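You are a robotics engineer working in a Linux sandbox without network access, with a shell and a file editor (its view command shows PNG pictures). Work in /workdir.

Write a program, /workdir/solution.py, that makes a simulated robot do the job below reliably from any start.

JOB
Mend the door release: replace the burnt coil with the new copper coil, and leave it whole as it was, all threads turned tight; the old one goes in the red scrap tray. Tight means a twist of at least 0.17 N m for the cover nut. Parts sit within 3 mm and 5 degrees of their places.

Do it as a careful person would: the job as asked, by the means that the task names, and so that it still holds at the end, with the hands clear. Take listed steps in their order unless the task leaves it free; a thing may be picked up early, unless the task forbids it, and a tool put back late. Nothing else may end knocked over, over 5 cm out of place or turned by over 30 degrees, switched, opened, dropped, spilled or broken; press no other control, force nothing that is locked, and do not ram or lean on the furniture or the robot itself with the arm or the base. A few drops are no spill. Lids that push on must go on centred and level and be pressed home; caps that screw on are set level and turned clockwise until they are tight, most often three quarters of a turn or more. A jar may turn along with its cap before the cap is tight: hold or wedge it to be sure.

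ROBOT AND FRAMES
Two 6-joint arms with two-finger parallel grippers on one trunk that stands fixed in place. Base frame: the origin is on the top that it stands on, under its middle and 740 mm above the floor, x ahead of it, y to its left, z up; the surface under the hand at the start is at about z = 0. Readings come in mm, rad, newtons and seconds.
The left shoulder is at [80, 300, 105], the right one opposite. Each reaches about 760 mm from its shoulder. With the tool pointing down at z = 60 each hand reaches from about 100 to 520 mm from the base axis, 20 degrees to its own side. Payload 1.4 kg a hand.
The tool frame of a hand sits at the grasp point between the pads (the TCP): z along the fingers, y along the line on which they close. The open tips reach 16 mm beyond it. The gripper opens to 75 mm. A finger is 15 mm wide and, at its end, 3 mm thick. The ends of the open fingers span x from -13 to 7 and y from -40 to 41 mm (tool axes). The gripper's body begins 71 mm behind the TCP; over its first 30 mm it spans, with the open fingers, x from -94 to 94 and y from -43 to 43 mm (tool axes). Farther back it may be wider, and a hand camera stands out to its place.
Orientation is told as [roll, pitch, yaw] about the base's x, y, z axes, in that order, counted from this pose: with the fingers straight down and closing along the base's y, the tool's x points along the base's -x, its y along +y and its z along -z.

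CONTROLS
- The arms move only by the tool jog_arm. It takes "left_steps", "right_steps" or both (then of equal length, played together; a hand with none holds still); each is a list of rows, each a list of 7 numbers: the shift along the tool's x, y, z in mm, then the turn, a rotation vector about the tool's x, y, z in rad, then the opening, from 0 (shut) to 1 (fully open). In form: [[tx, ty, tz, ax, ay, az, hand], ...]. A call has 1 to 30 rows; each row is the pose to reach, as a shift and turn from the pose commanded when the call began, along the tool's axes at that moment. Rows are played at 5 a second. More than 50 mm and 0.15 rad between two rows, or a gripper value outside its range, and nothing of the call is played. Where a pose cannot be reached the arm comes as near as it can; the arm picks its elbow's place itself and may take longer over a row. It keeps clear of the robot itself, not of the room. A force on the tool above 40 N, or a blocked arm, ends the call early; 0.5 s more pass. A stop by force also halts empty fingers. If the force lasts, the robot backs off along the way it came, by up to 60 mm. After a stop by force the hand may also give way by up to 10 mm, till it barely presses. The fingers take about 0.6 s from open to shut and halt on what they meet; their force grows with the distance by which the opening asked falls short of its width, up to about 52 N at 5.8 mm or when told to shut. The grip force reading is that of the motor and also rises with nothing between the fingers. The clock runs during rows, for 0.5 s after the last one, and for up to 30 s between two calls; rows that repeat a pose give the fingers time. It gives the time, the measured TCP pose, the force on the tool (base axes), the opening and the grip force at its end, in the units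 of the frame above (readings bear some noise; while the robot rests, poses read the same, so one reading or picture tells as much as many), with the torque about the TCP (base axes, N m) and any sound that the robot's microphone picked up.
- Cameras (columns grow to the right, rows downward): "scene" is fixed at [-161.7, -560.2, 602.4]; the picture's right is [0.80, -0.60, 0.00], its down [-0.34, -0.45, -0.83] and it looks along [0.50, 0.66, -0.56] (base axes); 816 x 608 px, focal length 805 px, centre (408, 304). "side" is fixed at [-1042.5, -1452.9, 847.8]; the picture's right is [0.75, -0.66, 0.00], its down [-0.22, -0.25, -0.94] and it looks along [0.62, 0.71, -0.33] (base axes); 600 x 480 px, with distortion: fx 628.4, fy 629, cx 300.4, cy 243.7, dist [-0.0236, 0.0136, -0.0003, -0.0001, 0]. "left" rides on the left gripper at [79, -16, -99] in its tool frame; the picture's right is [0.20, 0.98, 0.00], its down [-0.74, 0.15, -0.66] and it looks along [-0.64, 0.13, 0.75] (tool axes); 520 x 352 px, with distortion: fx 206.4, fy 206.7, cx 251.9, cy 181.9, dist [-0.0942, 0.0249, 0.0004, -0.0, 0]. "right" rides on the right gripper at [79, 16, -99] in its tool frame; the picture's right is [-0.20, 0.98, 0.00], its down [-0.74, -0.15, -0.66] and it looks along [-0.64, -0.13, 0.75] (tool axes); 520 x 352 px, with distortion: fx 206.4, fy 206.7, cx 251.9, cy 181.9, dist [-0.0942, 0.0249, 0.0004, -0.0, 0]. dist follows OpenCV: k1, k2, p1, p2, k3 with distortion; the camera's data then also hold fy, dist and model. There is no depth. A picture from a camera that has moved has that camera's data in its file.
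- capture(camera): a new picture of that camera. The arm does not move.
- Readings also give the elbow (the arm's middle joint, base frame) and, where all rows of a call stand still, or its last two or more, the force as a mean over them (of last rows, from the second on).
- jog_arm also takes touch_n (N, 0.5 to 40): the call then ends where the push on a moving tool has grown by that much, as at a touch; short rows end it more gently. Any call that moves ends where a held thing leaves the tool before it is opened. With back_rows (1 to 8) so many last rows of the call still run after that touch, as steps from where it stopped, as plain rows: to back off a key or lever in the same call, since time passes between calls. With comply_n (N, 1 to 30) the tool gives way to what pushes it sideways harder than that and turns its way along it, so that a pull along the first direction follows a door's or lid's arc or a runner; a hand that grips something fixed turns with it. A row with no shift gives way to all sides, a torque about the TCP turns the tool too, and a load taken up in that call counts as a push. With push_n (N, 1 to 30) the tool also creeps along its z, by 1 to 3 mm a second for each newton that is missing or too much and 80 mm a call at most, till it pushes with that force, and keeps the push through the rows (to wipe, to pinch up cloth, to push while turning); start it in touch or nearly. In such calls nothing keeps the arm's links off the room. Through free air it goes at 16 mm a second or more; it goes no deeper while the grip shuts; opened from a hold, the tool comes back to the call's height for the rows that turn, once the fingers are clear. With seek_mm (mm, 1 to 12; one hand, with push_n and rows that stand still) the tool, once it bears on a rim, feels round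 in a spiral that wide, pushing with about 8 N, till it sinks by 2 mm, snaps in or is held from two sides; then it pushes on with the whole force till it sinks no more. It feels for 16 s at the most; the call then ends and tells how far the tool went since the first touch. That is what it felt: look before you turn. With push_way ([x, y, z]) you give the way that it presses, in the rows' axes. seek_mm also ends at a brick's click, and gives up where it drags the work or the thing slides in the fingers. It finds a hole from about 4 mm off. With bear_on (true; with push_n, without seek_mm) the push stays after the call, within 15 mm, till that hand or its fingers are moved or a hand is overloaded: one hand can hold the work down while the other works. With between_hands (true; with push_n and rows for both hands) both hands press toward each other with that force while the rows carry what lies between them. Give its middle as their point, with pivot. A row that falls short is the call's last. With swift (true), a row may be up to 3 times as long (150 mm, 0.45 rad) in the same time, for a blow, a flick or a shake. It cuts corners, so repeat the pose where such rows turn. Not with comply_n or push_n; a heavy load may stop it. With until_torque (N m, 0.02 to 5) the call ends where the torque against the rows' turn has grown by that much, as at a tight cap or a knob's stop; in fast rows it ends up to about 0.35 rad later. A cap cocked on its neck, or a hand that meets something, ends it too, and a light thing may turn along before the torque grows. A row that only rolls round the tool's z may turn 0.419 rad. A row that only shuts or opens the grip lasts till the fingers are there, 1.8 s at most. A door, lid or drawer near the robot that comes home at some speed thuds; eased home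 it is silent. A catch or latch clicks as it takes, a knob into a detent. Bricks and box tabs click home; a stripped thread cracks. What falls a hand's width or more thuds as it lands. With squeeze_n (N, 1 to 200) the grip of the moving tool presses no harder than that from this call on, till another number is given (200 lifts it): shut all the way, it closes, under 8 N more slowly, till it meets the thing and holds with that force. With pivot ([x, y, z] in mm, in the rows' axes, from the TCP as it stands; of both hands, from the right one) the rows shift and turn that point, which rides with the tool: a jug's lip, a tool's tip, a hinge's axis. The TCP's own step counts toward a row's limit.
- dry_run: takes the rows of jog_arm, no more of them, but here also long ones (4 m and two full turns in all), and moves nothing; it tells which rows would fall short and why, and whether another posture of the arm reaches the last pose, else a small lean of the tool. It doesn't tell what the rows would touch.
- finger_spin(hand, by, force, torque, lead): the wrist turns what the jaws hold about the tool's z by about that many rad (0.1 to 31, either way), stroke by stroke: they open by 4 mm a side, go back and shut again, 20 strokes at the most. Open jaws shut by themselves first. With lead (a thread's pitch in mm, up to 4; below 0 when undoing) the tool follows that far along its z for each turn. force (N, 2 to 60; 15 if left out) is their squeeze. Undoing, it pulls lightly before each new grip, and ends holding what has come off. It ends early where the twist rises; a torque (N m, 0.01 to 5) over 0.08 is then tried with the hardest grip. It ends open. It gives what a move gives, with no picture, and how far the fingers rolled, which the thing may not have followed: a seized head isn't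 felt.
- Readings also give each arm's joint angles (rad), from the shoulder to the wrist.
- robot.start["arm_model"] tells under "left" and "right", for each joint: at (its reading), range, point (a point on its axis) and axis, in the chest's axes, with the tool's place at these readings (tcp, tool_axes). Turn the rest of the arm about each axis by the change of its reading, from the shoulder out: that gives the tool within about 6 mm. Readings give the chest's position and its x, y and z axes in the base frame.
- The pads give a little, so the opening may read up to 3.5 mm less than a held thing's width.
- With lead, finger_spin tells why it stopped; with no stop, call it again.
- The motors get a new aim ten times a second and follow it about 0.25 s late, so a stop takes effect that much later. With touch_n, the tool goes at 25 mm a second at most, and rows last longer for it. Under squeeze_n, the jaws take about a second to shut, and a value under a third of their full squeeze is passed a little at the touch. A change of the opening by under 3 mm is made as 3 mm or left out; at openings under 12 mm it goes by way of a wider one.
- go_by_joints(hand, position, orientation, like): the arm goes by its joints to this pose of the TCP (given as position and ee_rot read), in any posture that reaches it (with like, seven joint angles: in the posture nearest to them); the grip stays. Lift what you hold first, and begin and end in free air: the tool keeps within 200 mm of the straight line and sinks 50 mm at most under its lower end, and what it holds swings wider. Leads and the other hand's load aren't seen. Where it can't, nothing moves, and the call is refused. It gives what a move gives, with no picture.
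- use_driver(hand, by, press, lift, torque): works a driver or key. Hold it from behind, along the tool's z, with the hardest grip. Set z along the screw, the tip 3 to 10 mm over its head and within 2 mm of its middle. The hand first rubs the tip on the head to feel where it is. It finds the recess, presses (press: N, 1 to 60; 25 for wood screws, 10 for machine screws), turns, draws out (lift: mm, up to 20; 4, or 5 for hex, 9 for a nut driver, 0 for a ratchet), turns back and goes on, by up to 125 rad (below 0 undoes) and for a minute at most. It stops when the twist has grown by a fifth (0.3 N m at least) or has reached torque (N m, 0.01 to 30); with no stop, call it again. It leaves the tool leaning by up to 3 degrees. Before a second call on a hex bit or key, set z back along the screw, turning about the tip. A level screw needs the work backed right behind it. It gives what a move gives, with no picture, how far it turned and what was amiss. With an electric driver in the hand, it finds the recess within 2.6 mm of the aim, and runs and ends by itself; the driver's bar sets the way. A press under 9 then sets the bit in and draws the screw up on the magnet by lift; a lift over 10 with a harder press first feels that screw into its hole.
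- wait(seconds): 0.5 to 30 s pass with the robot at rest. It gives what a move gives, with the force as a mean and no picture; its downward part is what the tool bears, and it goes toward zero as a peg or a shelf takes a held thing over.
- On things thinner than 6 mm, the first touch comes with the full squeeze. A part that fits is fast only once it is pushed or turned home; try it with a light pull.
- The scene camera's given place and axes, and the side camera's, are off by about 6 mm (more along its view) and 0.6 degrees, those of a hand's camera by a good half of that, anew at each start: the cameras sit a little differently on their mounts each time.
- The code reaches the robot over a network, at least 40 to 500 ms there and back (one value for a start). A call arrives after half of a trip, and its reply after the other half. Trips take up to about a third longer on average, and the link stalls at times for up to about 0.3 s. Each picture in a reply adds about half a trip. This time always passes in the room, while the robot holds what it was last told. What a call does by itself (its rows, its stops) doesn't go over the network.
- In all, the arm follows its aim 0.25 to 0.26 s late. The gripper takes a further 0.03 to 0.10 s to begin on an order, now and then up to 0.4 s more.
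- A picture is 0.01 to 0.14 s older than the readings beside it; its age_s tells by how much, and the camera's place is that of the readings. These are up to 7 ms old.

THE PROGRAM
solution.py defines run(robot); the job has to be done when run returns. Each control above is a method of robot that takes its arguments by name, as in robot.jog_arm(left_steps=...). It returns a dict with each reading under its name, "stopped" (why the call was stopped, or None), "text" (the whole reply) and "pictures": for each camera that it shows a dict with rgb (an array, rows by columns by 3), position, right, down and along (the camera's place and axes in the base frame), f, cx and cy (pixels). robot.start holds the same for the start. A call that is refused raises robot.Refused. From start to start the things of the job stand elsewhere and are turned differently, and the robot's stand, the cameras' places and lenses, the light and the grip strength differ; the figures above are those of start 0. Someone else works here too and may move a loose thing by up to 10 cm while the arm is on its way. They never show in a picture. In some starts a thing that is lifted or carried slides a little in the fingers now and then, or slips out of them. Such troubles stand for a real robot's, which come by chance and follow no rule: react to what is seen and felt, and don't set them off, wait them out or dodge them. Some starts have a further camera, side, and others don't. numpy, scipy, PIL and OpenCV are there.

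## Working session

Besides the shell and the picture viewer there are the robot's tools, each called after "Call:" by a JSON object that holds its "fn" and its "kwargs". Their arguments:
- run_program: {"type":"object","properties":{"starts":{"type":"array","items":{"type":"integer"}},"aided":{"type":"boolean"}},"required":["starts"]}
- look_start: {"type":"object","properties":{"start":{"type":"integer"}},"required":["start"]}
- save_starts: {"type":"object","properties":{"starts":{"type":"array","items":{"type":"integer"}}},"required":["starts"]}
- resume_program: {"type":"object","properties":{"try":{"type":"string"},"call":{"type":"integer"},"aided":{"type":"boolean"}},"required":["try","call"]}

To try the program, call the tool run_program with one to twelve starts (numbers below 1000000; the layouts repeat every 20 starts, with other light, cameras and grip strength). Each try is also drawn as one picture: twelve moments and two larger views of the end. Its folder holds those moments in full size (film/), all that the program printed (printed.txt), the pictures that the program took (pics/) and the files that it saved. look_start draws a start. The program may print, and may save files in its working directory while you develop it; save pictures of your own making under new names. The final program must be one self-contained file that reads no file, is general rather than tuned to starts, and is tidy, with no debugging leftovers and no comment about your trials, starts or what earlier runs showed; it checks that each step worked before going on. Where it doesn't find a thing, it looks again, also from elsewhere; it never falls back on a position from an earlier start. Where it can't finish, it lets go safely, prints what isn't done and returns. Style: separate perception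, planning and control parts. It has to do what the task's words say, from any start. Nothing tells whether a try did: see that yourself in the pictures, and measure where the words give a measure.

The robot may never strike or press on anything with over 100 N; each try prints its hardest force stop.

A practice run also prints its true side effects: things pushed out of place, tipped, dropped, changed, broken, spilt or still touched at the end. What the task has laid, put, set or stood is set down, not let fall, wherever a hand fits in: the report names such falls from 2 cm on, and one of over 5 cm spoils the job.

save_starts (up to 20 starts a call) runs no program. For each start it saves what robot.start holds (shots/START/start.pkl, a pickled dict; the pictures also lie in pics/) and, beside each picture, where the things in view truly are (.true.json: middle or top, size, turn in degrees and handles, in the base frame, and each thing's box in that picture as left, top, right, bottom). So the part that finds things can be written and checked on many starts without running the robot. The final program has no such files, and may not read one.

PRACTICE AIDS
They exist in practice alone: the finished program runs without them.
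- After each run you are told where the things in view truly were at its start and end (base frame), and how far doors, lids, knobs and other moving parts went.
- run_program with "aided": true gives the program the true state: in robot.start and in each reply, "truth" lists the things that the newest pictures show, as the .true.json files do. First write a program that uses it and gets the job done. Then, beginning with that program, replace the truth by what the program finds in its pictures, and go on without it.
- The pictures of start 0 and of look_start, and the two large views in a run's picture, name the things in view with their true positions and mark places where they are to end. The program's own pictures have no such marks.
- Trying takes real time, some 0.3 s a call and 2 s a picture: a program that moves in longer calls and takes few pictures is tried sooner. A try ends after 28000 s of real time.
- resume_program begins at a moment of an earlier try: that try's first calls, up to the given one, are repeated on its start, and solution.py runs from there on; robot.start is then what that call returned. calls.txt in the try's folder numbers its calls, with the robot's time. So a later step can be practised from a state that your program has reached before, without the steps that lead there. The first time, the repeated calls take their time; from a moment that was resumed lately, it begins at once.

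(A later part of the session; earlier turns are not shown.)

```bash
cd /workdir; sed -n 228,290p src/2_things.py; sed -n 1,275p src/3_perception.py
```

```text
        """A pose of it or the one half a turn round that looks alike, whichever is nearer its last."""
        last = frame if self.pose is None else self.pose
        return frame if last[:3, 0] @ frame[:3, 0] >= 0 else frame @ level(yaw=np.pi)

    def believe(self, place, frame, cov, drift, holder=None):
        """Sets where it is, how well that is known, and how much that loosens between looks."""
        self.place, self.pose, self.cov, self.drift, self.holder = place, frame, cov, drift, holder

    def lay(self, frame, flat=True, doubt=1.5):
        """Notes it as lying loose, either `flat` on a face or propped up."""
        looseness = self.looseness(frame, flat)
        self.believe('loose', frame, looseness * doubt ** 2, looseness * 0.1)

    def lose(self, frame):
        self.believe('unknown', frame, None, None)

    def mount(self, height=0.0):
        rise = 0.5 if self.is_round else 0.0
        self.believe('mounted', raised(self.seat, height), variance(0.4, 0.4, rise, 0, 0, 0.004),
                     variance(0.03, 0.03, rise, 0, 0, 0))


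class World:
    """All the things of the job."""

    def __init__(self):
        def seat(height, y=0.0):
            return level(0, y, height, LENGTHWISE)

        def nut(y):
            return Part('cover nut', nut_solids(), (UPRIGHT, ON_SIDE, UPSIDE_DOWN), 19.5, 200,
                        seat(62, y), 10, turns=(0.0, np.pi / 2, np.pi), is_round=True)

        def coil(name, winding, bobbin):
            return Part(name, coil_solids(winding, bobbin), (UPRIGHT, ON_SIDE, ON_END, UPSIDE_DOWN), 28,
                        seat=seat(20), catch=7.5, turns=(0.0, np.pi))

        self.bench = bench_solids()
        self.nuts = [nut(STUD_Y), nut(-STUD_Y)]
        self.cover = Part('cover', [box((-54, 54), (-27, 27), (0, 42), CREAM)] + holes(3.8, 42),
                          (UPRIGHT, ON_SIDE), 32, seat=seat(20), catch=14, hover=31)
        self.bar = Part('retainer bar', [box((-41, 41), (-8, 8), (0, 9), BLUE)] + holes(3.6, 9),
                        (UPRIGHT, ON_SIDE), 18.5, seat=seat(48), catch=24)
        self.burnt = coil('burnt coil', (46, 42, 40), BROWN)
        self.coil = coil('new coil', COPPER, WHITE)
        self.tray = Part('scrap tray', tray_solids())
        self.parts = self.nuts + [self.cover, self.bar, self.burnt, self.coil, self.tray]
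        for part in self.nuts + [self.cover, self.bar, self.burnt]:
            part.mount()

    def standing(self, *besides):
        """The parts whose place on the bench is known."""
        return [part for part in self.parts if part.place in ('mounted', 'loose') and part not in besides]

    def held(self):
        return [part for part in self.parts if part.place == 'held']

    def in_tray(self, part):
        return part.place == self.tray.place == 'loose' and bool(
            (np.abs(transform(inverse(self.tray.pose), part.centre)) < (44, 39, 26)).all())
# ------------------------------------------------------------------------------------------------
# Perception
# ------------------------------------------------------------------------------------------------

POOR_FIT, GOOD_FIT, SURE_FIT = 0.25, 0.45, 0.55
SLIDE = variance(6, 0.3, 6, 0.01, 0.15, 0.01)
SAMPLES = np.random.default_rng(0).standard_normal((900, 6))


class Picture:
    """A hand camera's picture with its lens model."""

    def __init__(self, shot):
        self.rgb = np.asarray(shot['rgb'], np.float32)
        self.size = np.array(self.rgb.shape[1::-1])
        self.focal = np.array([shot['f'], shot.get('fy', shot['f'])])
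        self.centre = np.array([shot['cx'], shot['cy']]) - 0.5
        self.distortion = np.array(shot.get('dist', np.zeros(5)), float)
        self._gradients = {}

    def pixels(self, points):
        flat = points[..., :2] / np.maximum(points[..., 2:], 1e-3)
        x, y = flat[..., :1], flat[..., 1:]
        r2 = np.minimum(x * x + y * y, 9)
        k1, k2, p1, p2, k3 = self.distortion
        skew = np.concatenate([2 * p1 * x * y + p2 * (r2 + 2 * x * x),
                               2 * p2 * x * y + p1 * (r2 + 2 * y * y)], -1)
        return (flat * (1 + r2 * (k1 + r2 * (k2 + r2 * k3))) + skew) * self.focal + self.centre

    def shows(self, points):
        pixels = self.pixels(points)
        return (points[..., 2] > 15) & ((pixels > 3) & (pixels < self.size - 4)).all(-1)

    def flow(self, frame, points):
        """How the pixels of points move with a small twist of their frame (n x 2 x 6)."""
        seen = transform(frame, points)
        pixels = self.pixels(seen)
        shift = np.stack([self.pixels(seen + 0.05 * axis) - pixels for axis in frame[:3, :3].T], -1)
        return np.concatenate([shift, np.cross(points[:, None], shift)], -1) / 0.05

    def rays(self, pixels):
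        flat = cv2.undistortPoints(((pixels - self.centre) / self.focal)[:, None], np.eye(3),
                                   self.distortion)[:, 0]
        rays = np.c_[flat, np.ones(len(flat))]
        return rays / np.linalg.norm(rays, axis=1)[:, None]

    def tones(self):
        """The logarithms of its colours, judged against its pale surfaces."""
        soft = cv2.GaussianBlur(self.rgb, (0, 0), 0.8) + 8
        light = soft.mean(2)
        pale = (soft.max(2) < 1.45 * soft.min(2)) & (light > np.percentile(light, 60))
        return np.log(soft / (np.median(soft[pale], 0) if pale.any() else np.array(BOARD, float)))

    def colours(self, pixels):
        pixels = pixels.astype(np.float32)
        return cv2.remap(self.rgb, pixels[..., 0], pixels[..., 1], cv2.INTER_LINEAR,
                         borderMode=cv2.BORDER_REPLICATE)

    def gradients(self, pixels, blur):
        """The relative gradients of the three colours along both picture axes."""
        if blur not in self._gradients:
            soft = cv2.GaussianBlur(self.rgb, (0, 0), blur)
            both = np.dstack([cv2.Sobel(soft, cv2.CV_32F, 1, 0), cv2.Sobel(soft, cv2.CV_32F, 0, 1)])
            both *= 2.5 * blur / 8 / (soft.mean(2, keepdims=True) + 10)
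            both[[0, -1]], both[:, [0, -1]] = 0, 0
            self._gradients[blur] = both
        index = np.clip(np.rint(pixels), 0, self.size - 1).astype(int)
        return self._gradients[blur][index[..., 1], index[..., 0]]


class Layer:
    """Solids as a picture should show them, at `pose` in the camera's frame.

    `cov` is how far they may be off by themselves; if they ride with the camera, its own error
    does not move them.
    """

    def __init__(self, solids, expected, cov=None, rides=False):
        self.solids, self.expected, self.pose, self.rides = solids, expected, expected, rides
        self.cov = np.zeros((6, 6)) if cov is None else cov
        self.offset, self.fitted_cov = np.zeros(6), self.cov
        self.edges, self.found, self.sought = None, 0.0, 0.0

    def shift(self, camera):
        base = self.expected if self.rides else twist(camera) @ self.expected
        self.pose = base @ twist(self.offset)

    @property
    def quality(self):
        """The share of its edges that were found in the picture."""
        return self.found / (self.sought + 3)


def cast(layers, rays, up):
    """Depth, shaded colour, trust and a label of the first face on each ray."""
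    count = len(rays)
    depth, colour = np.full(count, np.inf), np.zeros((count, 3))
    trust, label = np.full(count, -1.0), np.zeros((count, 3))
    for layer in layers:
        axes = layer.pose[:3, :3]
        eye, local = -axes.T @ layer.pose[:3, 3], rays @ axes
        for solid in layer.solids:
            toward = solid.middle - eye
            along = local @ toward
            near = np.flatnonzero((toward @ toward - along ** 2 < solid.radius ** 2)
                                  & (along > -solid.radius))
            if len(near):
                distance, face = solid.hit(eye, local[near])
                first = distance < depth[near]
                near, normals = near[first], solid.normals[face[first]] @ axes.T
                depth[near], trust[near], label[near] = distance[first], solid.trust, normals
                colour[near] = solid.colour * (0.68 + 0.32 * np.clip(normals @ up, -0.5, 1))[:, None]
    return depth, colour, trust, label


class Edges:
    """The points on a layer's edges that should be visible, and the contrast expected there.

    Between two pale faces, the light decides which is the brighter, so either way counts.
    """

    def __init__(self, picture, layer, layers, up):
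        frame = layer.pose
        eye = inverse(frame)[:3, 3]
        facing = [(solid, solid.edges_facing(eye)) for solid in layer.solids]
        points = np.vstack([solid.points[chosen] for solid, chosen in facing])
        strides = np.vstack([solid.strides[chosen] for solid, chosen in facing]) @ frame[:3, :3].T
        trust = np.concatenate([np.full(chosen.sum(), solid.trust) for solid, chosen in facing])
        inside = picture.shows(transform(frame, points))
        points, strides, trust = points[inside], strides[inside], trust[inside]

        seen = transform(frame, points)
        pixels, distance = picture.pixels(seen), np.linalg.norm(seen, axis=1)
        rays = seen / distance[:, None]
        aside = np.cross(rays, strides)
        aside /= np.linalg.norm(aside, axis=1)[:, None] + 1e-9
        along = (picture.pixels(seen + 0.1 * strides) - pixels) * 10
        length = np.linalg.norm(along, axis=1) + 1e-9
        along /= length[:, None]

        probe = aside * 1.3 / picture.focal[0]
        hits = cast(layers, np.vstack([rays, rays + probe, rays - probe]), up)
        depth, colour, borders, label = (np.split(values, 3) for values in hits)
        step = (colour[1] - colour[2]) / ((colour[1] + colour[2]).mean(1, keepdims=True) / 2 + 10)
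        contrast = np.linalg.norm(step, axis=1) / np.sqrt(3)
        parted = ((np.abs(label[1] - label[2]).sum(1) > 0.8)
                  | (np.abs(1 / depth[1] - 1 / depth[2]) * distance ** 2 > 6))
        pale = parted & (np.minimum(colour[1].min(1), colour[2].min(1)) > 105) & (trust == 1)
        step[pale], contrast[pale] = 1, 0.2
        keep = ((depth[0] > distance - 0.7) & (borders[1] >= 0) & (borders[2] >= 0)
                & (contrast > 0.18))

        self.points, self.pixels, self.along = points[keep], pixels[keep], along[keep]
        self.across = np.c_[-self.along[:, 1], self.along[:, 0]]
        self.mix = step[keep] / np.abs(step[keep]).sum(1, keepdims=True)
        self.contrast, self.pale = contrast[keep], pale[keep]
        self.weight = (np.minimum(1, length / 3) * trust * np.clip(contrast / 0.6, 0.4, 1))[keep]

    def __len__(self):
        return len(self.points)

    def score(self, picture, pixels, blur, chosen=slice(None)):
        """How much edge the picture holds at each of several placements of the points."""
        gradients = picture.gradients(pixels, blur)
        mix = self.mix[chosen, None]
        across, along = (np.einsum('hnk,nk->hn', gradients,
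                                   (way[chosen, :, None] * mix).reshape(-1, 6).astype(np.float32))
                         for way in (self.across, self.along))
        strength = np.where(self.pale[chosen], np.abs(across), across) - np.abs(along)
        return np.clip(strength / (0.6 * self.contrast[chosen]), 0, 1) @ self.weight[chosen]

    def match(self, picture, reach):
        """The three best edges in the picture across each point: their offsets and strengths."""
        steps = np.arange(-reach - 1.5, reach + 1.51, 0.5)
        line = self.pixels[:, None] + steps[:, None] * self.across[:, None]
        profile = sum(picture.colours(line + k * self.along[:, None]) for k in (-1, 0, 1)) / 3
        signal, light = (profile * self.mix[:, None]).sum(2), profile.mean(2)
        slope = signal[:, 3:] - signal[:, :-3]
        slope[self.pale] = np.abs(slope[self.pale])
        strength = slope / ((light[:, 3:] + light[:, :-3]) / 2 + 10) / self.contrast[:, None]
        is_peak = (slope[:, 1:-1] >= slope[:, :-2]) & (slope[:, 1:-1] > slope[:, 2:])
        peaks = np.where(is_peak, strength[:, 1:-1], 0)
        best, rows = np.argsort(-peaks, 1)[:, :3], np.arange(len(self))[:, None]
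        before, at, after = (slope[rows, best + k] for k in range(3))
        fine = np.clip(0.5 * (before - after) / np.minimum(before - 2 * at + after, -1e-6), -.5, .5)
        offsets = steps[best + 1] + 0.75 + 0.5 * fine
        return offsets, np.clip((peaks[rows, best] - 0.08) / 0.22, 0, 1)


def best_guess(picture, groups, cov):
    """Samples twists from `cov`, coarse to fine, for the one that lays edges best on the picture.

    Each group is a set of edges with the flow of their pixels under the twist.
    """
    root, total = matrix_root(cov), sum(len(edges) for edges, _ in groups)
    if not total:
        return np.zeros(6)
    thin = slice(None, None, 1 + total // 260)
    groups = [(edges, flow[thin] @ root) for edges, flow in groups if len(edges)]
    spread = np.sqrt(np.median(np.concatenate([(flow ** 2).sum((1, 2)) for _, flow in groups])))
    best, scatter = np.zeros(6), np.eye(6) * 1.2
    for blur in [blur for blur in (4.0, 2.5, 1.5) if blur < spread]:
        trials = np.vstack([best, best + SAMPLES @ scatter.T])
        score = sum(edges.score(picture, edges.pixels[thin] + np.einsum('nik,hk->hni', flow, trials),
                                blur, thin) for edges, flow in groups)
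        order = np.argsort(0.4 * (trials ** 2).sum(1) - score * thin.step)
        best = trials[order[0]]
        scatter = matrix_root(np.cov(trials[order[:25]].T) * 0.6)
    return root @ best


def align(picture, layers, up, camera_cov=None, screens=()):
    """Fits the camera's error and each layer's own to the picture's edges, all together.

    Returns the twist of the scene in the camera's frame and its covariance. `screens` are further
    layers that only hide things or stand behind them.
    """
    camera_cov = np.zeros((6, 6)) if camera_cov is None else camera_cov
    roots = [matrix_root(camera_cov)] + [matrix_root(layer.cov) for layer in layers]
    state = np.zeros((len(roots), 6))

    def place():
        for layer, root, own in zip(layers, roots[1:], state[1:]):
            layer.offset = root @ own
            layer.shift(roots[0] @ state[0])

    def trace():
        place()
        for layer in layers:
            layer.edges = Edges(picture, layer, layers + list(screens), up)

    def guess(index, groups):
        cov = roots[index] @ roots[index].T
        state[index] = np.linalg.lstsq(roots[index], best_guess(picture, groups, cov), 1e-7)[0]

    if camera_cov.any():
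        trace()
        guess(0, [(layer.edges, picture.flow(np.eye(4), transform(layer.pose, layer.edges.points)))
                  for layer in layers if not layer.rides])
    trace()
    for index, layer in enumerate(layers, 1):
        guess(index, [(layer.edges, picture.flow(layer.pose, layer.edges.points))])

    for reach in (4.0, 2.0):
        trace()
        matches = [layer.edges.match(picture, reach) if len(layer.edges) else None
                   for layer in layers]
        for scale in np.geomspace(0.7 * reach, 0.2 * reach + 0.3, 4):
            normal, pull = np.eye(state.size), -state.ravel()
            for index, (layer, match) in enumerate(zip(layers, matches), 1):
                layer.found = layer.sought = 0.0
                if match is None:
                    continue
                edges, (offsets, strengths) = layer.edges, match
                moved = picture.pixels(transform(layer.pose, edges.points)) - edges.pixels
                misses = offsets - (moved * edges.across).sum(1)[:, None]
                belief = strengths / (1 + (misses / scale) ** 2) ** 2
                pick = np.arange(len(edges)), belief.argmax(1)
                miss, weight = misses[pick], belief[pick] * edges.weight / max(scale, 0.8) ** 2
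                own = np.einsum('ni,nik->nk', edges.across, picture.flow(layer.pose, edges.points))
                shared = own @ adjoint(inverse(layer.pose)) * (not layer.rides)
                slopes = np.hstack([shared @ roots[0], own @ roots[index]])
                columns = np.r_[:6, 6 * index:6 * index + 6]
                normal[np.ix_(columns, columns)] += slopes.T @ (slopes * weight[:, None])
                pull[columns] += slopes.T @ (weight * miss)
                layer.found = (strengths[pick] * (np.abs(miss) < 1)) @ edges.weight
                layer.sought = edges.weight.sum()
            state += np.linalg.solve(normal, pull).reshape(-1, 6)
            place()

    fitted = np.linalg.inv(normal)
    covs = [root @ fitted[6 * i:6 * i + 6, 6 * i:6 * i + 6] @ root.T for i, root in enumerate(roots)]
    for layer, cov in zip(layers, covs[1:]):
        layer.fitted_cov = cov
    return roots[0] @ state[0], covs[0]
```

```bash
cd /workdir; cat src/4_planning.py src/5_control.py
```

```text
# ------------------------------------------------------------------------------------------------
# Planning
# ------------------------------------------------------------------------------------------------

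JAW_ROOM, TIGHT_JAW_ROOM = 21.0, 10.0
MOST_STRAIN = 5.0
WORK_ZONE = (level(y=-30), np.array([36.0, 94.0]))
LOOKOUTS = ((-30, 220), (70, 220), (-30, 0), (70, 0), (-30, -220), (70, -220))
LEAFLET_FOOT, LEAFLET_SLOPE = BOARD_X[1] + 10, 2.0
ROBOT_FEET = ((0, 0, 50), (60, 300, 45), (60, -300, 45))


class Chain:
    """The kinematics of one arm, from the robot's frame to the hand frame."""

    MARGIN, LEAST_ELBOW = 0.03, 0.55

    def __init__(self, model, chest):
        self.joints = [i for i, (low, high) in enumerate(model['range']) if high > low]
        self.home, limits, points, axes = (np.array(model[key], float)[self.joints]
                                           for key in ('at', 'range', 'point', 'axis'))
        self.low, self.high = limits[:, 0] + self.MARGIN, limits[:, 1] - self.MARGIN
        self.low[2] = self.LEAST_ELBOW
        self.points, self.axes = points + chest, axes / np.linalg.norm(axes, axis=1)[:, None]
        self.end = pose(np.add(model['tcp'], chest),
                        nearest_rotation(np.transpose(model['tool_axes']) * TOOL_SIGNS))

    def forward(self, q):
        """The hand's pose and its Jacobian."""
        turned, shifted, axes, points = np.eye(3), np.zeros(3), [], []
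        for axis, point, angle in zip(self.axes, self.points, q - self.home):
            axes.append(turned @ axis)
            points.append(turned @ point + shifted)
            turned = turned @ rotation(axis * angle)
            shifted = points[-1] - turned @ point
        hand = pose(shifted, turned) @ self.end
        return hand, np.vstack([np.cross(axes, hand[:3, 3] - points).T, np.transpose(axes)])

    def azimuth(self, position):
        return np.arctan2(position[1] - self.points[0, 1], position[0] - self.points[0, 0])

    def limits(self, offset):
        """The range of readings within which joints that are off by `offset` stay free."""
        return self.low - np.minimum(offset, 0), self.high - np.maximum(offset, 0)

    def solve(self, goal, q=None, offset=0.0, slack=0.0):
        """Joint readings for a pose. At a joint's end the hand keeps its position and leans."""
        if q is None:
            q, azimuth = self.home.copy(), self.azimuth(goal[:3, 3])
            q[0], q[5] = self.axes[0, 2] * azimuth, self.axes[5, 2] * wrap(heading(goal) - azimuth)
        low, high = self.limits(offset) + np.array([[-slack], [slack]])
        scale = np.repeat([1.0, 10.0], 3)
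        q = np.clip(q, low, high)
        for _ in range(30):
            hand, jacobian = self.forward(q + offset)
            error = scale * np.r_[goal[:3, 3] - hand[:3, 3],
                                  rotation_vector(goal[:3, :3] @ hand[:3, :3].T)]
            free = np.ones(6, bool)
            while True:
                step = np.linalg.lstsq(jacobian * scale[:, None] * free, error, 1e-9)[0]
                blocked = free & (((q >= high) & (step > 0)) | ((q <= low) & (step < 0)))
                if not blocked.any():
                    break
                free &= ~blocked
            size = np.abs(step).max()
            q = np.clip(q + step * min(1, 0.3 / (size + 1e-12)), low, high)
            if size < 1e-4:
                break
        return q


def envelope(opening, held=None):
    """Points on the underside of a hand and of the part that it holds, in the hand frame."""
    points = [np.c_[grid(spaced(-110, 94, 25), spaced(-50, 50, 25)), np.full(50, 71.0)]]
    for height in spaced(0, 80, 8):
        xs, outer = spaced(-7, 6 + height, 9), opening / 2 + 3 + 0.3 * height
        section = grid(xs, (-outer, -opening / 2, opening / 2, outer))
        points.append(np.c_[section, np.full(len(section), height - 16)])
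    if held is not None:
        points.append(transform(held.pose, held.outline))
    return np.vstack(points)


class Terrain:
    """The heights of all that a hand has to keep above."""

    def __init__(self, world, arm, *besides):
        shapes = [(np.eye(4), [solid.corners for solid in world.bench])]
        for part in world.standing(*besides):
            into = inverse(level(*part.pose[:2, 3], 0, heading(part.pose)))
            shapes.append((into, [transform(into @ part.pose, solid.corners) for solid in part.solids]))
        self.blocks = [(into, np.array([corners.min(0) for corners in bodies]),
                        np.array([corners.max(0) for corners in bodies])) for into, bodies in shapes]
        feet = np.array(ROBOT_FEET, float)
        self.blocks.append((arm.eye.bench, feet - feet[:, 2:],
                            np.c_[feet[:, :2] + feet[:, 2:], np.full(len(feet), 130)]))

    def tops(self, points, aside):
        """For each point, the height of every block that comes within `aside` of it, else -inf."""
        columns = []
        for into, low, high in self.blocks:
            local = transform(into, points)[:, None, :2]
            over = ((local > low[:, :2] - aside) & (local < high[:, :2] + aside)).all(2)
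            columns.append(np.where(over, high[:, 2], -np.inf))
        return np.hstack(columns)

    def perches(self, places):
        """The places above these at which something could lie on top of something else."""
        return [[*place[:2], height] for place, tops in zip(places, self.tops(places, 25))
                for height in np.unique(12 * np.round((tops - 8) / 12) + 8)
                if BOARD_TOP < height < STUD_TOP]

    def intrusion(self, points, aside, above):
        """How far the points have to rise to keep these gaps to everything."""
        leaflet = (points[:, 0] + aside - LEAFLET_FOOT) * LEAFLET_SLOPE
        return (np.maximum(self.tops(points, aside).max(1) + above, leaflet) - points[:, 2]).max()


def between(arm, start, goal, step):
    """Hand poses on a straight line, turning the way round that the wrist can."""
    ends = []
    for frame in (start, goal):
        yaw = heading(frame)
        lean = rotation_vector(rotation([0, 0, -yaw]) @ frame[:3, :3])
        ends.append(np.r_[frame[:3, 3], lean, wrap(yaw - arm.azimuth(frame))])
    change = ends[1] - ends[0]
    count = int(max(np.linalg.norm(change[:3]) / step, np.linalg.norm(change[3:]) / 0.125,
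                    abs(wrap(heading(goal) - heading(start))) / 0.125)) + 1
    frames = []
    for values in np.linspace(*ends, count + 1):
        yaw = arm.azimuth(level(*values[:3])) + values[6]
        frames.append(pose(values[:3], rotation([0, 0, yaw]) @ rotation(values[3:6])))
    return frames


def plan_route(world, arm, goal, opening):
    """Poses that draw the hand clear and take it, no higher than needed, to just short of `goal`."""
    terrain, points = Terrain(world, arm), envelope(opening, arm.held)

    def shortfall(frame):
        return max(0, terrain.intrusion(transform(frame, points), 13, 14))

    start, goal = (arm.backed(frame, min(shortfall(frame), 45)) for frame in (arm.pose, goal))
    frames = between(arm, start, goal, 22)
    heights = np.array([frame[2, 3] for frame in frames])
    needed = heights + [shortfall(frame) for frame in frames]
    apart = np.abs(np.subtract.outer(*[np.arange(len(frames))] * 2))
    floor = (needed - 18 * np.maximum(apart - 1, 0)).max(1)
    floor[[0, -1]] = np.maximum(needed[[0, -1]], floor[[0, -1]] - 12)
    frames = [raised(frame, height) for frame, height in zip(frames, floor - heights)]
    return between(arm, arm.pose, start, 10)[1:] + between(arm, start, frames[0], 10)[1:] + frames


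def strain(arm, frame):
    """How awkward a pose is for an arm: about the degrees and mm by which it falls short."""
    q = arm.solve(frame)
    error = untwist(inverse(frame) @ arm.eye.hand(q))
    low, high = arm.chain.limits(arm.eye.offset)
    crowding = np.maximum(0, 1 - np.minimum(q - low, high - q) / [0.1, 0.1, 0.3, 0.15, 0.1, 0.1])
    return (np.linalg.norm(error[:3]) + np.degrees(np.linalg.norm(error[3:]))
            + crowding @ [1, 1, 3, 0.5, 1, 4] + 0.1 * abs(q[5]))


def grips(part):
    """The hand poses, in its own frame, in which a part has to be held to be fitted."""
    return [level(z=part.grip, yaw=yaw)
            for yaw in np.arange(0, 2 * np.pi - 0.01, np.pi / (6 if part.is_round else 1))]


def rescue_grips(part):
    """The hand poses, in its own frame, in which a part can be taken up however it lies."""
    up = part.pose[2, :3]
    if part.is_round:
        angles = np.arctan2(up[1], up[0]) + np.arange(6) * np.pi / 6
        axes = np.c_[np.cos(angles), np.sin(angles), np.zeros(6)]
    else:
        axes = np.eye(3)[part.extent < 60]
    frames = []
    for y, lean in itertools.product([*axes, *-axes], (0, -0.3, 0.3, -0.6, 0.6)):
        if abs(y @ up) < 0.72:
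            z = rotation(lean * y) @ (up - (y @ up) * y) / np.sqrt(1 - (y @ up) ** 2)
            frames.append(pose(part.middle + 13 * z, np.c_[np.cross(y, z), y, z]))
    return frames


def righting(held):
    """The hand's lean that brings a part, held at this pose, as near upright as there is room for."""
    axis = np.cross([0, 0, 1], held[:3, 2]) + [0, 1e-6, 0]
    axis /= np.linalg.norm(axis)
    return pose(np.zeros(3), rotation(-axis * min(tilt(held), 0.62 + 0.28 * abs(axis[0]))))


def well_held(part):
    return (tilt(part.pose) < 0.07 and abs(part.pose[1, 1]) > 0.9 and abs(part.pose[0, 3]) < 7
            and abs(part.pose[2, 3] + part.grip) < 5)


def overlaps(points, frame, half):
    return (np.abs(transform(inverse(frame), points)[:, :2]) < half).all(1).any()


def in_the_way(part):
    """Whether a part lies on the release or hard by it."""
    return (part.place == 'loose' and part.seat is not None
            and overlaps(transform(part.pose, part.outline), WORK_ZONE[0], WORK_ZONE[1] + 15))


def grip_strain(world, arm, part, frame, grip, room=JAW_ROOM):
    """The strain of holding a part that lies at `frame`, more if the fingers lack room."""
    hand = frame @ grip
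    cost = strain(arm, hand)
    if (part.seat is not None and np.linalg.norm(frame[:3, 3] - part.seat[:3, 3]) < 8
            and tilt(hand) < 0.2):
        return cost + 0.3 * strain(arm, raised(hand, part.hover + 10))
    terrain = Terrain(world, arm, part)
    points = transform(hand, envelope(min(part.width(grip) + room, 75)))
    intrusions = np.array([terrain.intrusion(points, aside, 1.0) for aside in (10, 4, 0, -3)])
    return cost + np.clip(intrusions / 3, 0, 1) @ [1, 2, 12, 20]


def plan_pick(world, arms, part, targets=()):
    """The best (strain, arm, grip, opening) for taking a part, on to one of `targets` if given."""
    choices = [(grip, 0.0) for grip in grips(part) if tilt(part.pose) < 0.6]
    if part.place == 'loose':
        choices += [(grip, MOST_STRAIN + 1 + tilt(grip) + tilt(part.pose @ grip)
                     + 8 * tilt(righting(inverse(grip)) @ inverse(grip))) for grip in rescue_grips(part)]
    best = (np.inf,)
    for (grip, extra), arm, room in itertools.product(choices, arms, (JAW_ROOM, TIGHT_JAW_ROOM)):
        cost = extra + 0.4 * arm.resting + 3.5 * (room < JAW_ROOM)
        if cost < best[0]:
            cost += grip_strain(world, arm, part, part.pose, grip, room)
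            cost += 3 * sum(arm is other and np.allclose(hand[:3, :3], (part.pose @ grip)[:3, :3], atol=0.3)
                            for other, hand in part.failed_grips)
            if targets and not extra:
                kept = level(z=part.grip) if part.is_round else grip
                cost += min(grip_strain(world, arm, part, target, kept) for target in targets)
            if cost < best[0]:
                best = cost, arm, grip, min(part.width(grip) + room, 75)
    return best


def plan_parking(world, arm, part, takers=()):
    """A free place on the board near the hand for the held part, which `takers` can reach too."""
    here, grip = transform(arm.pose, part.centre)[:2], inverse(part.pose)
    lying = level(yaw=heading(arm.pose)) @ righting(part.pose) @ part.pose
    lying[:3, 3] -= transform(lying, part.middle)
    lying = raised(lying, -transform(lying, part.outline)[:, 2].min())
    board = np.transpose([BOARD_X, BOARD_Y]) + [[8], [-8]]
    others = [(level(*other.centre, heading(other.pose)),
               (other.extent[:2] if tilt(other.pose) < 0.3 else other.extent.max()) / 2
               + 26 * (other is world.coil))
              for other in world.standing() if other.place == 'loose']
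    squaring = wrap(np.arange(4) * np.pi / 2 - np.arctan2(lying[1, 0], lying[0, 0]))
    turns = np.r_[np.arange(-3, 5) * np.pi / 4, squaring[np.abs(np.sin(4 * squaring)) > 0.2]]
    choices = [(np.linalg.norm(spot - here) / 120 + abs(turn) + 6 * (gap < 22), spot, turn, gap)
               for spot in grid(spaced(*BOARD_X, 12), spaced(*BOARD_Y, 12))
               for turn in turns for gap in (22, 8)]
    best = (np.inf, None)
    for cost, spot, turn, gap in sorted(choices, key=lambda choice: choice[0]):
        if cost > best[0]:
            break
        frame = level(*spot, BOARD_TOP, turn) @ lying
        points = transform(frame, part.outline)
        if (((points[:, :2] < board[0]) | (points[:, :2] > board[1])).any()
                or overlaps(points, WORK_ZONE[0], WORK_ZONE[1] + 22)
                or any(overlaps(points, zone, half + gap) for zone, half in others)):
            continue
        cost += grip_strain(world, arm, part, frame, grip)
        if takers and cost < best[0] and tilt(frame) < 0.1:
            cost += min(grip_strain(world, taker, part, frame, other)
                        for taker in takers for other in grips(part))
        best = min(best, (cost, frame), key=lambda option: option[0])
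    if best[1] is None:
        raise Unfinished(f'there is no room to put the {part.name} down')
    return best[1]


def plan_turning(arms, nut):
    """The arm that can turn a nut farthest in one stroke, with the stroke's lowest and highest yaw."""
    options = []
    for arm in arms:
        position = nut.seat[:3, 3] + [0, 0, nut.grip + 6]
        yaws = arm.azimuth(level(*position)) + np.arange(-2.1, 2.11, 0.05)
        costs = np.array([strain(arm, level(*position, yaw)) for yaw in yaws])
        low = high = costs.argmin()
        limit = costs.min() + 1.5
        while low > 0 and costs[low - 1] < limit:
            low -= 1
        while high < len(yaws) - 1 and costs[high + 1] < limit:
            high += 1
        cost = costs[low:high + 1].mean() - (yaws[high] - yaws[low]) + 0.2 * arm.resting
        options.append((cost, arm, yaws[low], yaws[high]))
    return min(options, key=lambda option: option[0])[1:]


def plan_lookouts(part):
    """The spots above which to look for a part, nearest to where it was last seen first."""
    if part.pose is None:
        return np.array(LOOKOUTS, float)
    last = part.centre[:2]
    return [last, *sorted(np.array(LOOKOUTS, float), key=lambda spot: np.linalg.norm(spot - last))]


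def plan_view(arms, point, yaws=(0, -0.8, 0.8, -1.6, 1.6)):
    """An arm and a hand pose at `point` from which its camera looks down on the bench below."""
    options = [(arm, level(*point, yaw)) for arm in arms for yaw in yaws]
    return min(options, key=lambda option: strain(*option) + 3 * abs(heading(option[1]))
               + 0.03 * np.linalg.norm(option[0].shoulder[:2] - point[:2]))


def search_places(around, reach):
    """A grid of places near a spot, on the board and on the mat."""
    spots = grid(np.arange(BOARD_X[0] - 62, BOARD_X[1] + 30, 42),
                 np.arange(BOARD_Y[0] - 20, BOARD_Y[1] + 60, 42))
    spots = spots[np.linalg.norm(spots - around[:2], axis=1) < reach]
    on_board = ((spots > (BOARD_X[0], BOARD_Y[0])) & (spots < (BOARD_X[1], BOARD_Y[1]))).all(1)
    return np.c_[spots, np.where(on_board, BOARD_TOP, 0.0)]


# ------------------------------------------------------------------------------------------------
# Control
# ------------------------------------------------------------------------------------------------

class Arm:
    """One arm: it follows poses on the bench, leading each joint by what its friction holds back."""

    FRICTION = np.array([[6, 22, 18, 19, 17, 15], [-7, -28, -21, -23, -19, -17]]) / 1000
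    SPREAD = np.array([0.01, 0.02, 0.02, 0.018, 0.018, 0.035])
    SLACK = 0.4
    LEAST_TRAVEL = np.array([0.012, 0.02, 0.02, 0.02, 0.02, 0.02])

    def __init__(self, robot, side):
        start = robot.start
        self.robot, self.side = robot, side
        self.chain = Chain(start['arm_model'][side], np.array(start['chest position']))
        self._read(start)
        self.command, self.jaws = self.reading, self.opening
        self.lead, self.local_lead, self.approached = self.FRICTION.copy(), None, np.inf
        shot = start['pictures'][side]
        camera = pose(shot['position'],
                      nearest_rotation(np.transpose([shot['right'], shot['down'], shot['along']])))
        self.eye = Eye(self.chain, inverse(self.reading) @ camera, self.q)
        self.held, self.grasp, self.resting = None, 0.0, False

    @property
    def pose(self):
        return self.eye.hand(self.q)

    @property
    def has_dropped(self):
        return self.held is not None and self.jaws == 0 and self.opening < self.grasp - 3

    @property
    def shoulder(self):
        return transform(inverse(self.eye.bench), self.chain.points[0])

    def azimuth(self, frame):
        offset = frame[:3, 3] - self.shoulder
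        return np.arctan2(offset[1], offset[0])

    def solve(self, frame, q=None):
        return self.chain.solve(self.eye.bench @ frame, q, self.eye.offset + self.eye.play)

    def backed(self, frame, distance):
        """A pose drawn back along the fingers, or straight up if they hold a part."""
        return raised(frame, distance) if self.held else frame @ level(z=distance)

    def capture(self):
        return Picture(self.robot.capture(camera=self.side)['pictures'][self.side])

    def follow(self, frames, jaws=None):
        """Moves through hand poses in free air and rests at the last."""
        self._track(self._joint_path(frames), self.lead, 0.2, jaws)

    def line(self, goal):
        self.follow(between(self, self.pose, goal, 10)[1:])

    def work(self, frames, **options):
        """Moves through hand poses while in contact. Returns whether a torque stopped it."""
        return self._track(self._joint_path(frames), self.lead, 0.0, **options)

    def approach(self, goal, point):
        """Comes down to `goal` with every joint moving; repeated there, it gets more exact.

        `point` is the point of the hand frame that is to be exact if the hand has to lean.
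        """
        end = self.solve(goal, self.q)
        miss = transform(goal, point) - transform(self.eye.hand(end), point)
        goal = level(*miss) @ goal
        end = self.solve(goal, end)
        start = self.backed(goal, 15)
        back = self.solve(start, end) - end
        jacobian = self.chain.forward(end)[1]
        offsetting = np.array([1, 0, 0, 0, -np.sign(jacobian[:3, 0] @ jacobian[:3, 4]), 1])
        back = np.sign(back + 0.008 * offsetting) * np.maximum(np.abs(back), self.LEAST_TRAVEL)
        back = np.clip(end + back, *self.chain.limits(self.eye.offset)) - end
        if np.abs(end - self.approached).max() > 0.15:
            self.local_lead = self.lead.copy()
        self.approached = end
        path = self._joint_path(between(self, self.pose, start, 10)[1:-1])
        self._track(path + [end + back * share for share in (1, 1, 0.7, 0.4, 0.15, 0)],
                    self.local_lead, 0.5)

    def press(self, depth):
        """Goes on straight down from an approach, with the joints' lead as it stands."""
        lead = self.chain.solve(self.command, self.q, slack=self.SLACK) - self.q
        lead = np.clip(lead, self.FRICTION[1] - self.SPREAD, self.FRICTION[0] + self.SPREAD)
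        path = self._joint_path(between(self, self.pose, raised(self.pose, -depth), 3)[1:])
        self._play([q + lead for q in path + [path[-1]] * 2], self.jaws)

    def rub(self, centre, radius):
        """Spirals out from a pose and back to it, so that a part that bears on a rim finds its way."""
        radii = np.r_[np.linspace(0.3, 1, 12), np.ones(12), 0.5, 0] * radius
        self.work([level(r * np.cos(0.7 * k), r * np.sin(0.7 * k)) @ centre for k, r in enumerate(radii)])

    def set_jaws(self, opening, squeeze=None):
        """Lets the arm stop pressing, then moves the fingers."""
        options = {} if squeeze is None else {'squeeze_n': squeeze}
        self._play([self.q] * 4, [self.jaws] + [opening] * 3, **options)

    def let_go(self):
        self.held = None
        self.set_jaws(min(self.opening + JAW_ROOM, 75))

    def _joint_path(self, frames):
        path = [self.q]
        for frame in frames:
            path.append(self.solve(frame, path[-1]))
        return path[1:]

    def _track(self, path, lead, gain, jaws=None, **options):
        """Follows joint readings with a `lead` for each way, which it corrects by the final miss."""
        last, run, commands = self.q.copy(), np.zeros(6), []
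        for q in path:
            change = np.where(np.abs(q - last) > 0.002, q - last, 0)
            last, run = last + change, np.where(change * run < 0, 0, run) + change
            commands.append(q + np.select([run > 0, run < 0], lead))
        stopped = self._play(commands + [commands[-1]] * 2, self.jaws if jaws is None else jaws,
                             **options)
        miss = np.clip(path[-1] - self.q, -0.02, 0.02)
        lead += gain * miss * np.array([run > 0.009, run < -0.009])
        np.clip(lead, self.FRICTION - self.SPREAD, self.FRICTION + self.SPREAD, out=lead)
        return stopped

    def _play(self, commands, jaws, **options):
        """Sends joint aims as rows. Returns whether a torque stopped them."""
        steps, last = [], self.chain.solve(self.command, self.q, slack=self.SLACK)
        for q, opening in zip(commands, np.broadcast_to(jaws, len(commands))):
            steps += [(frame, opening) for frame in self._rows(last, q)]
            last = q
        while steps:
            rows = []
            for frame, opening in steps[:30]:
                motion = untwist(inverse(self.command) @ frame)
                if np.linalg.norm(motion[3:]) > 2.6:
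                    break
                rows.append([*(motion * np.tile(TOOL_SIGNS, 2)).tolist(), float(opening) / 75])
            reply = self.robot.jog_arm(**{self.side + '_steps': rows}, **options)
            (self.command, self.jaws), steps = steps[len(rows) - 1], steps[len(rows):]
            self._read(reply)
            if self._interrupted(reply):
                return True
        return False

    def _rows(self, start, end):
        """Hand poses that lead the joints evenly from `start` to `end`, each within a row's limits."""
        for count in itertools.count(1):
            frames = [self.chain.forward(q)[0] for q in np.linspace(start, end, count + 1)]
            motions = [untwist(inverse(a) @ b) for a, b in zip(frames, frames[1:])]
            if (np.linalg.norm(np.reshape(motions, (-1, 2, 3)), axis=2) < (45, 0.147)).all():
                return frames[1:]

    def _interrupted(self, reply):
        stopped, fell_short = reply['stopped'] or '', 'out of reach' in reply['text']
        if 'commanded pose is now the measured' in stopped:
            self.command = self.reading
        elif stopped or fell_short:
            self._read(self.robot.go_by_joints(
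                hand=self.side, position=reply[self.side + '_position'],
                orientation=reply[self.side + '_ee_rot'], like=reply[self.side + '_joint angles']))
            self.command = self._frame(reply)
        if 'torque grew' in stopped:
            return True
        if self.has_dropped:
            raise Setback(f'the {self.held.name} slipped out of the {self.side} hand')
        if stopped or fell_short:
            raise Setback(stopped or f'the {self.side} arm fell short of a pose')
        return False

    def _frame(self, reply):
        roll, pitch, yaw = reply[self.side + '_ee_rot']
        return pose(reply[self.side + '_position'],
                    rotation([0, 0, yaw]) @ rotation([0, pitch, 0]) @ rotation([roll, 0, 0]))

    def _read(self, reply):
        self.reading, self.opening = self._frame(reply), reply[self.side + '_grip_width']
        angles = np.array(reply[self.side + '_joint angles'])[self.chain.joints]
        self.q = self.chain.solve(self.reading, angles, slack=self.SLACK)
```

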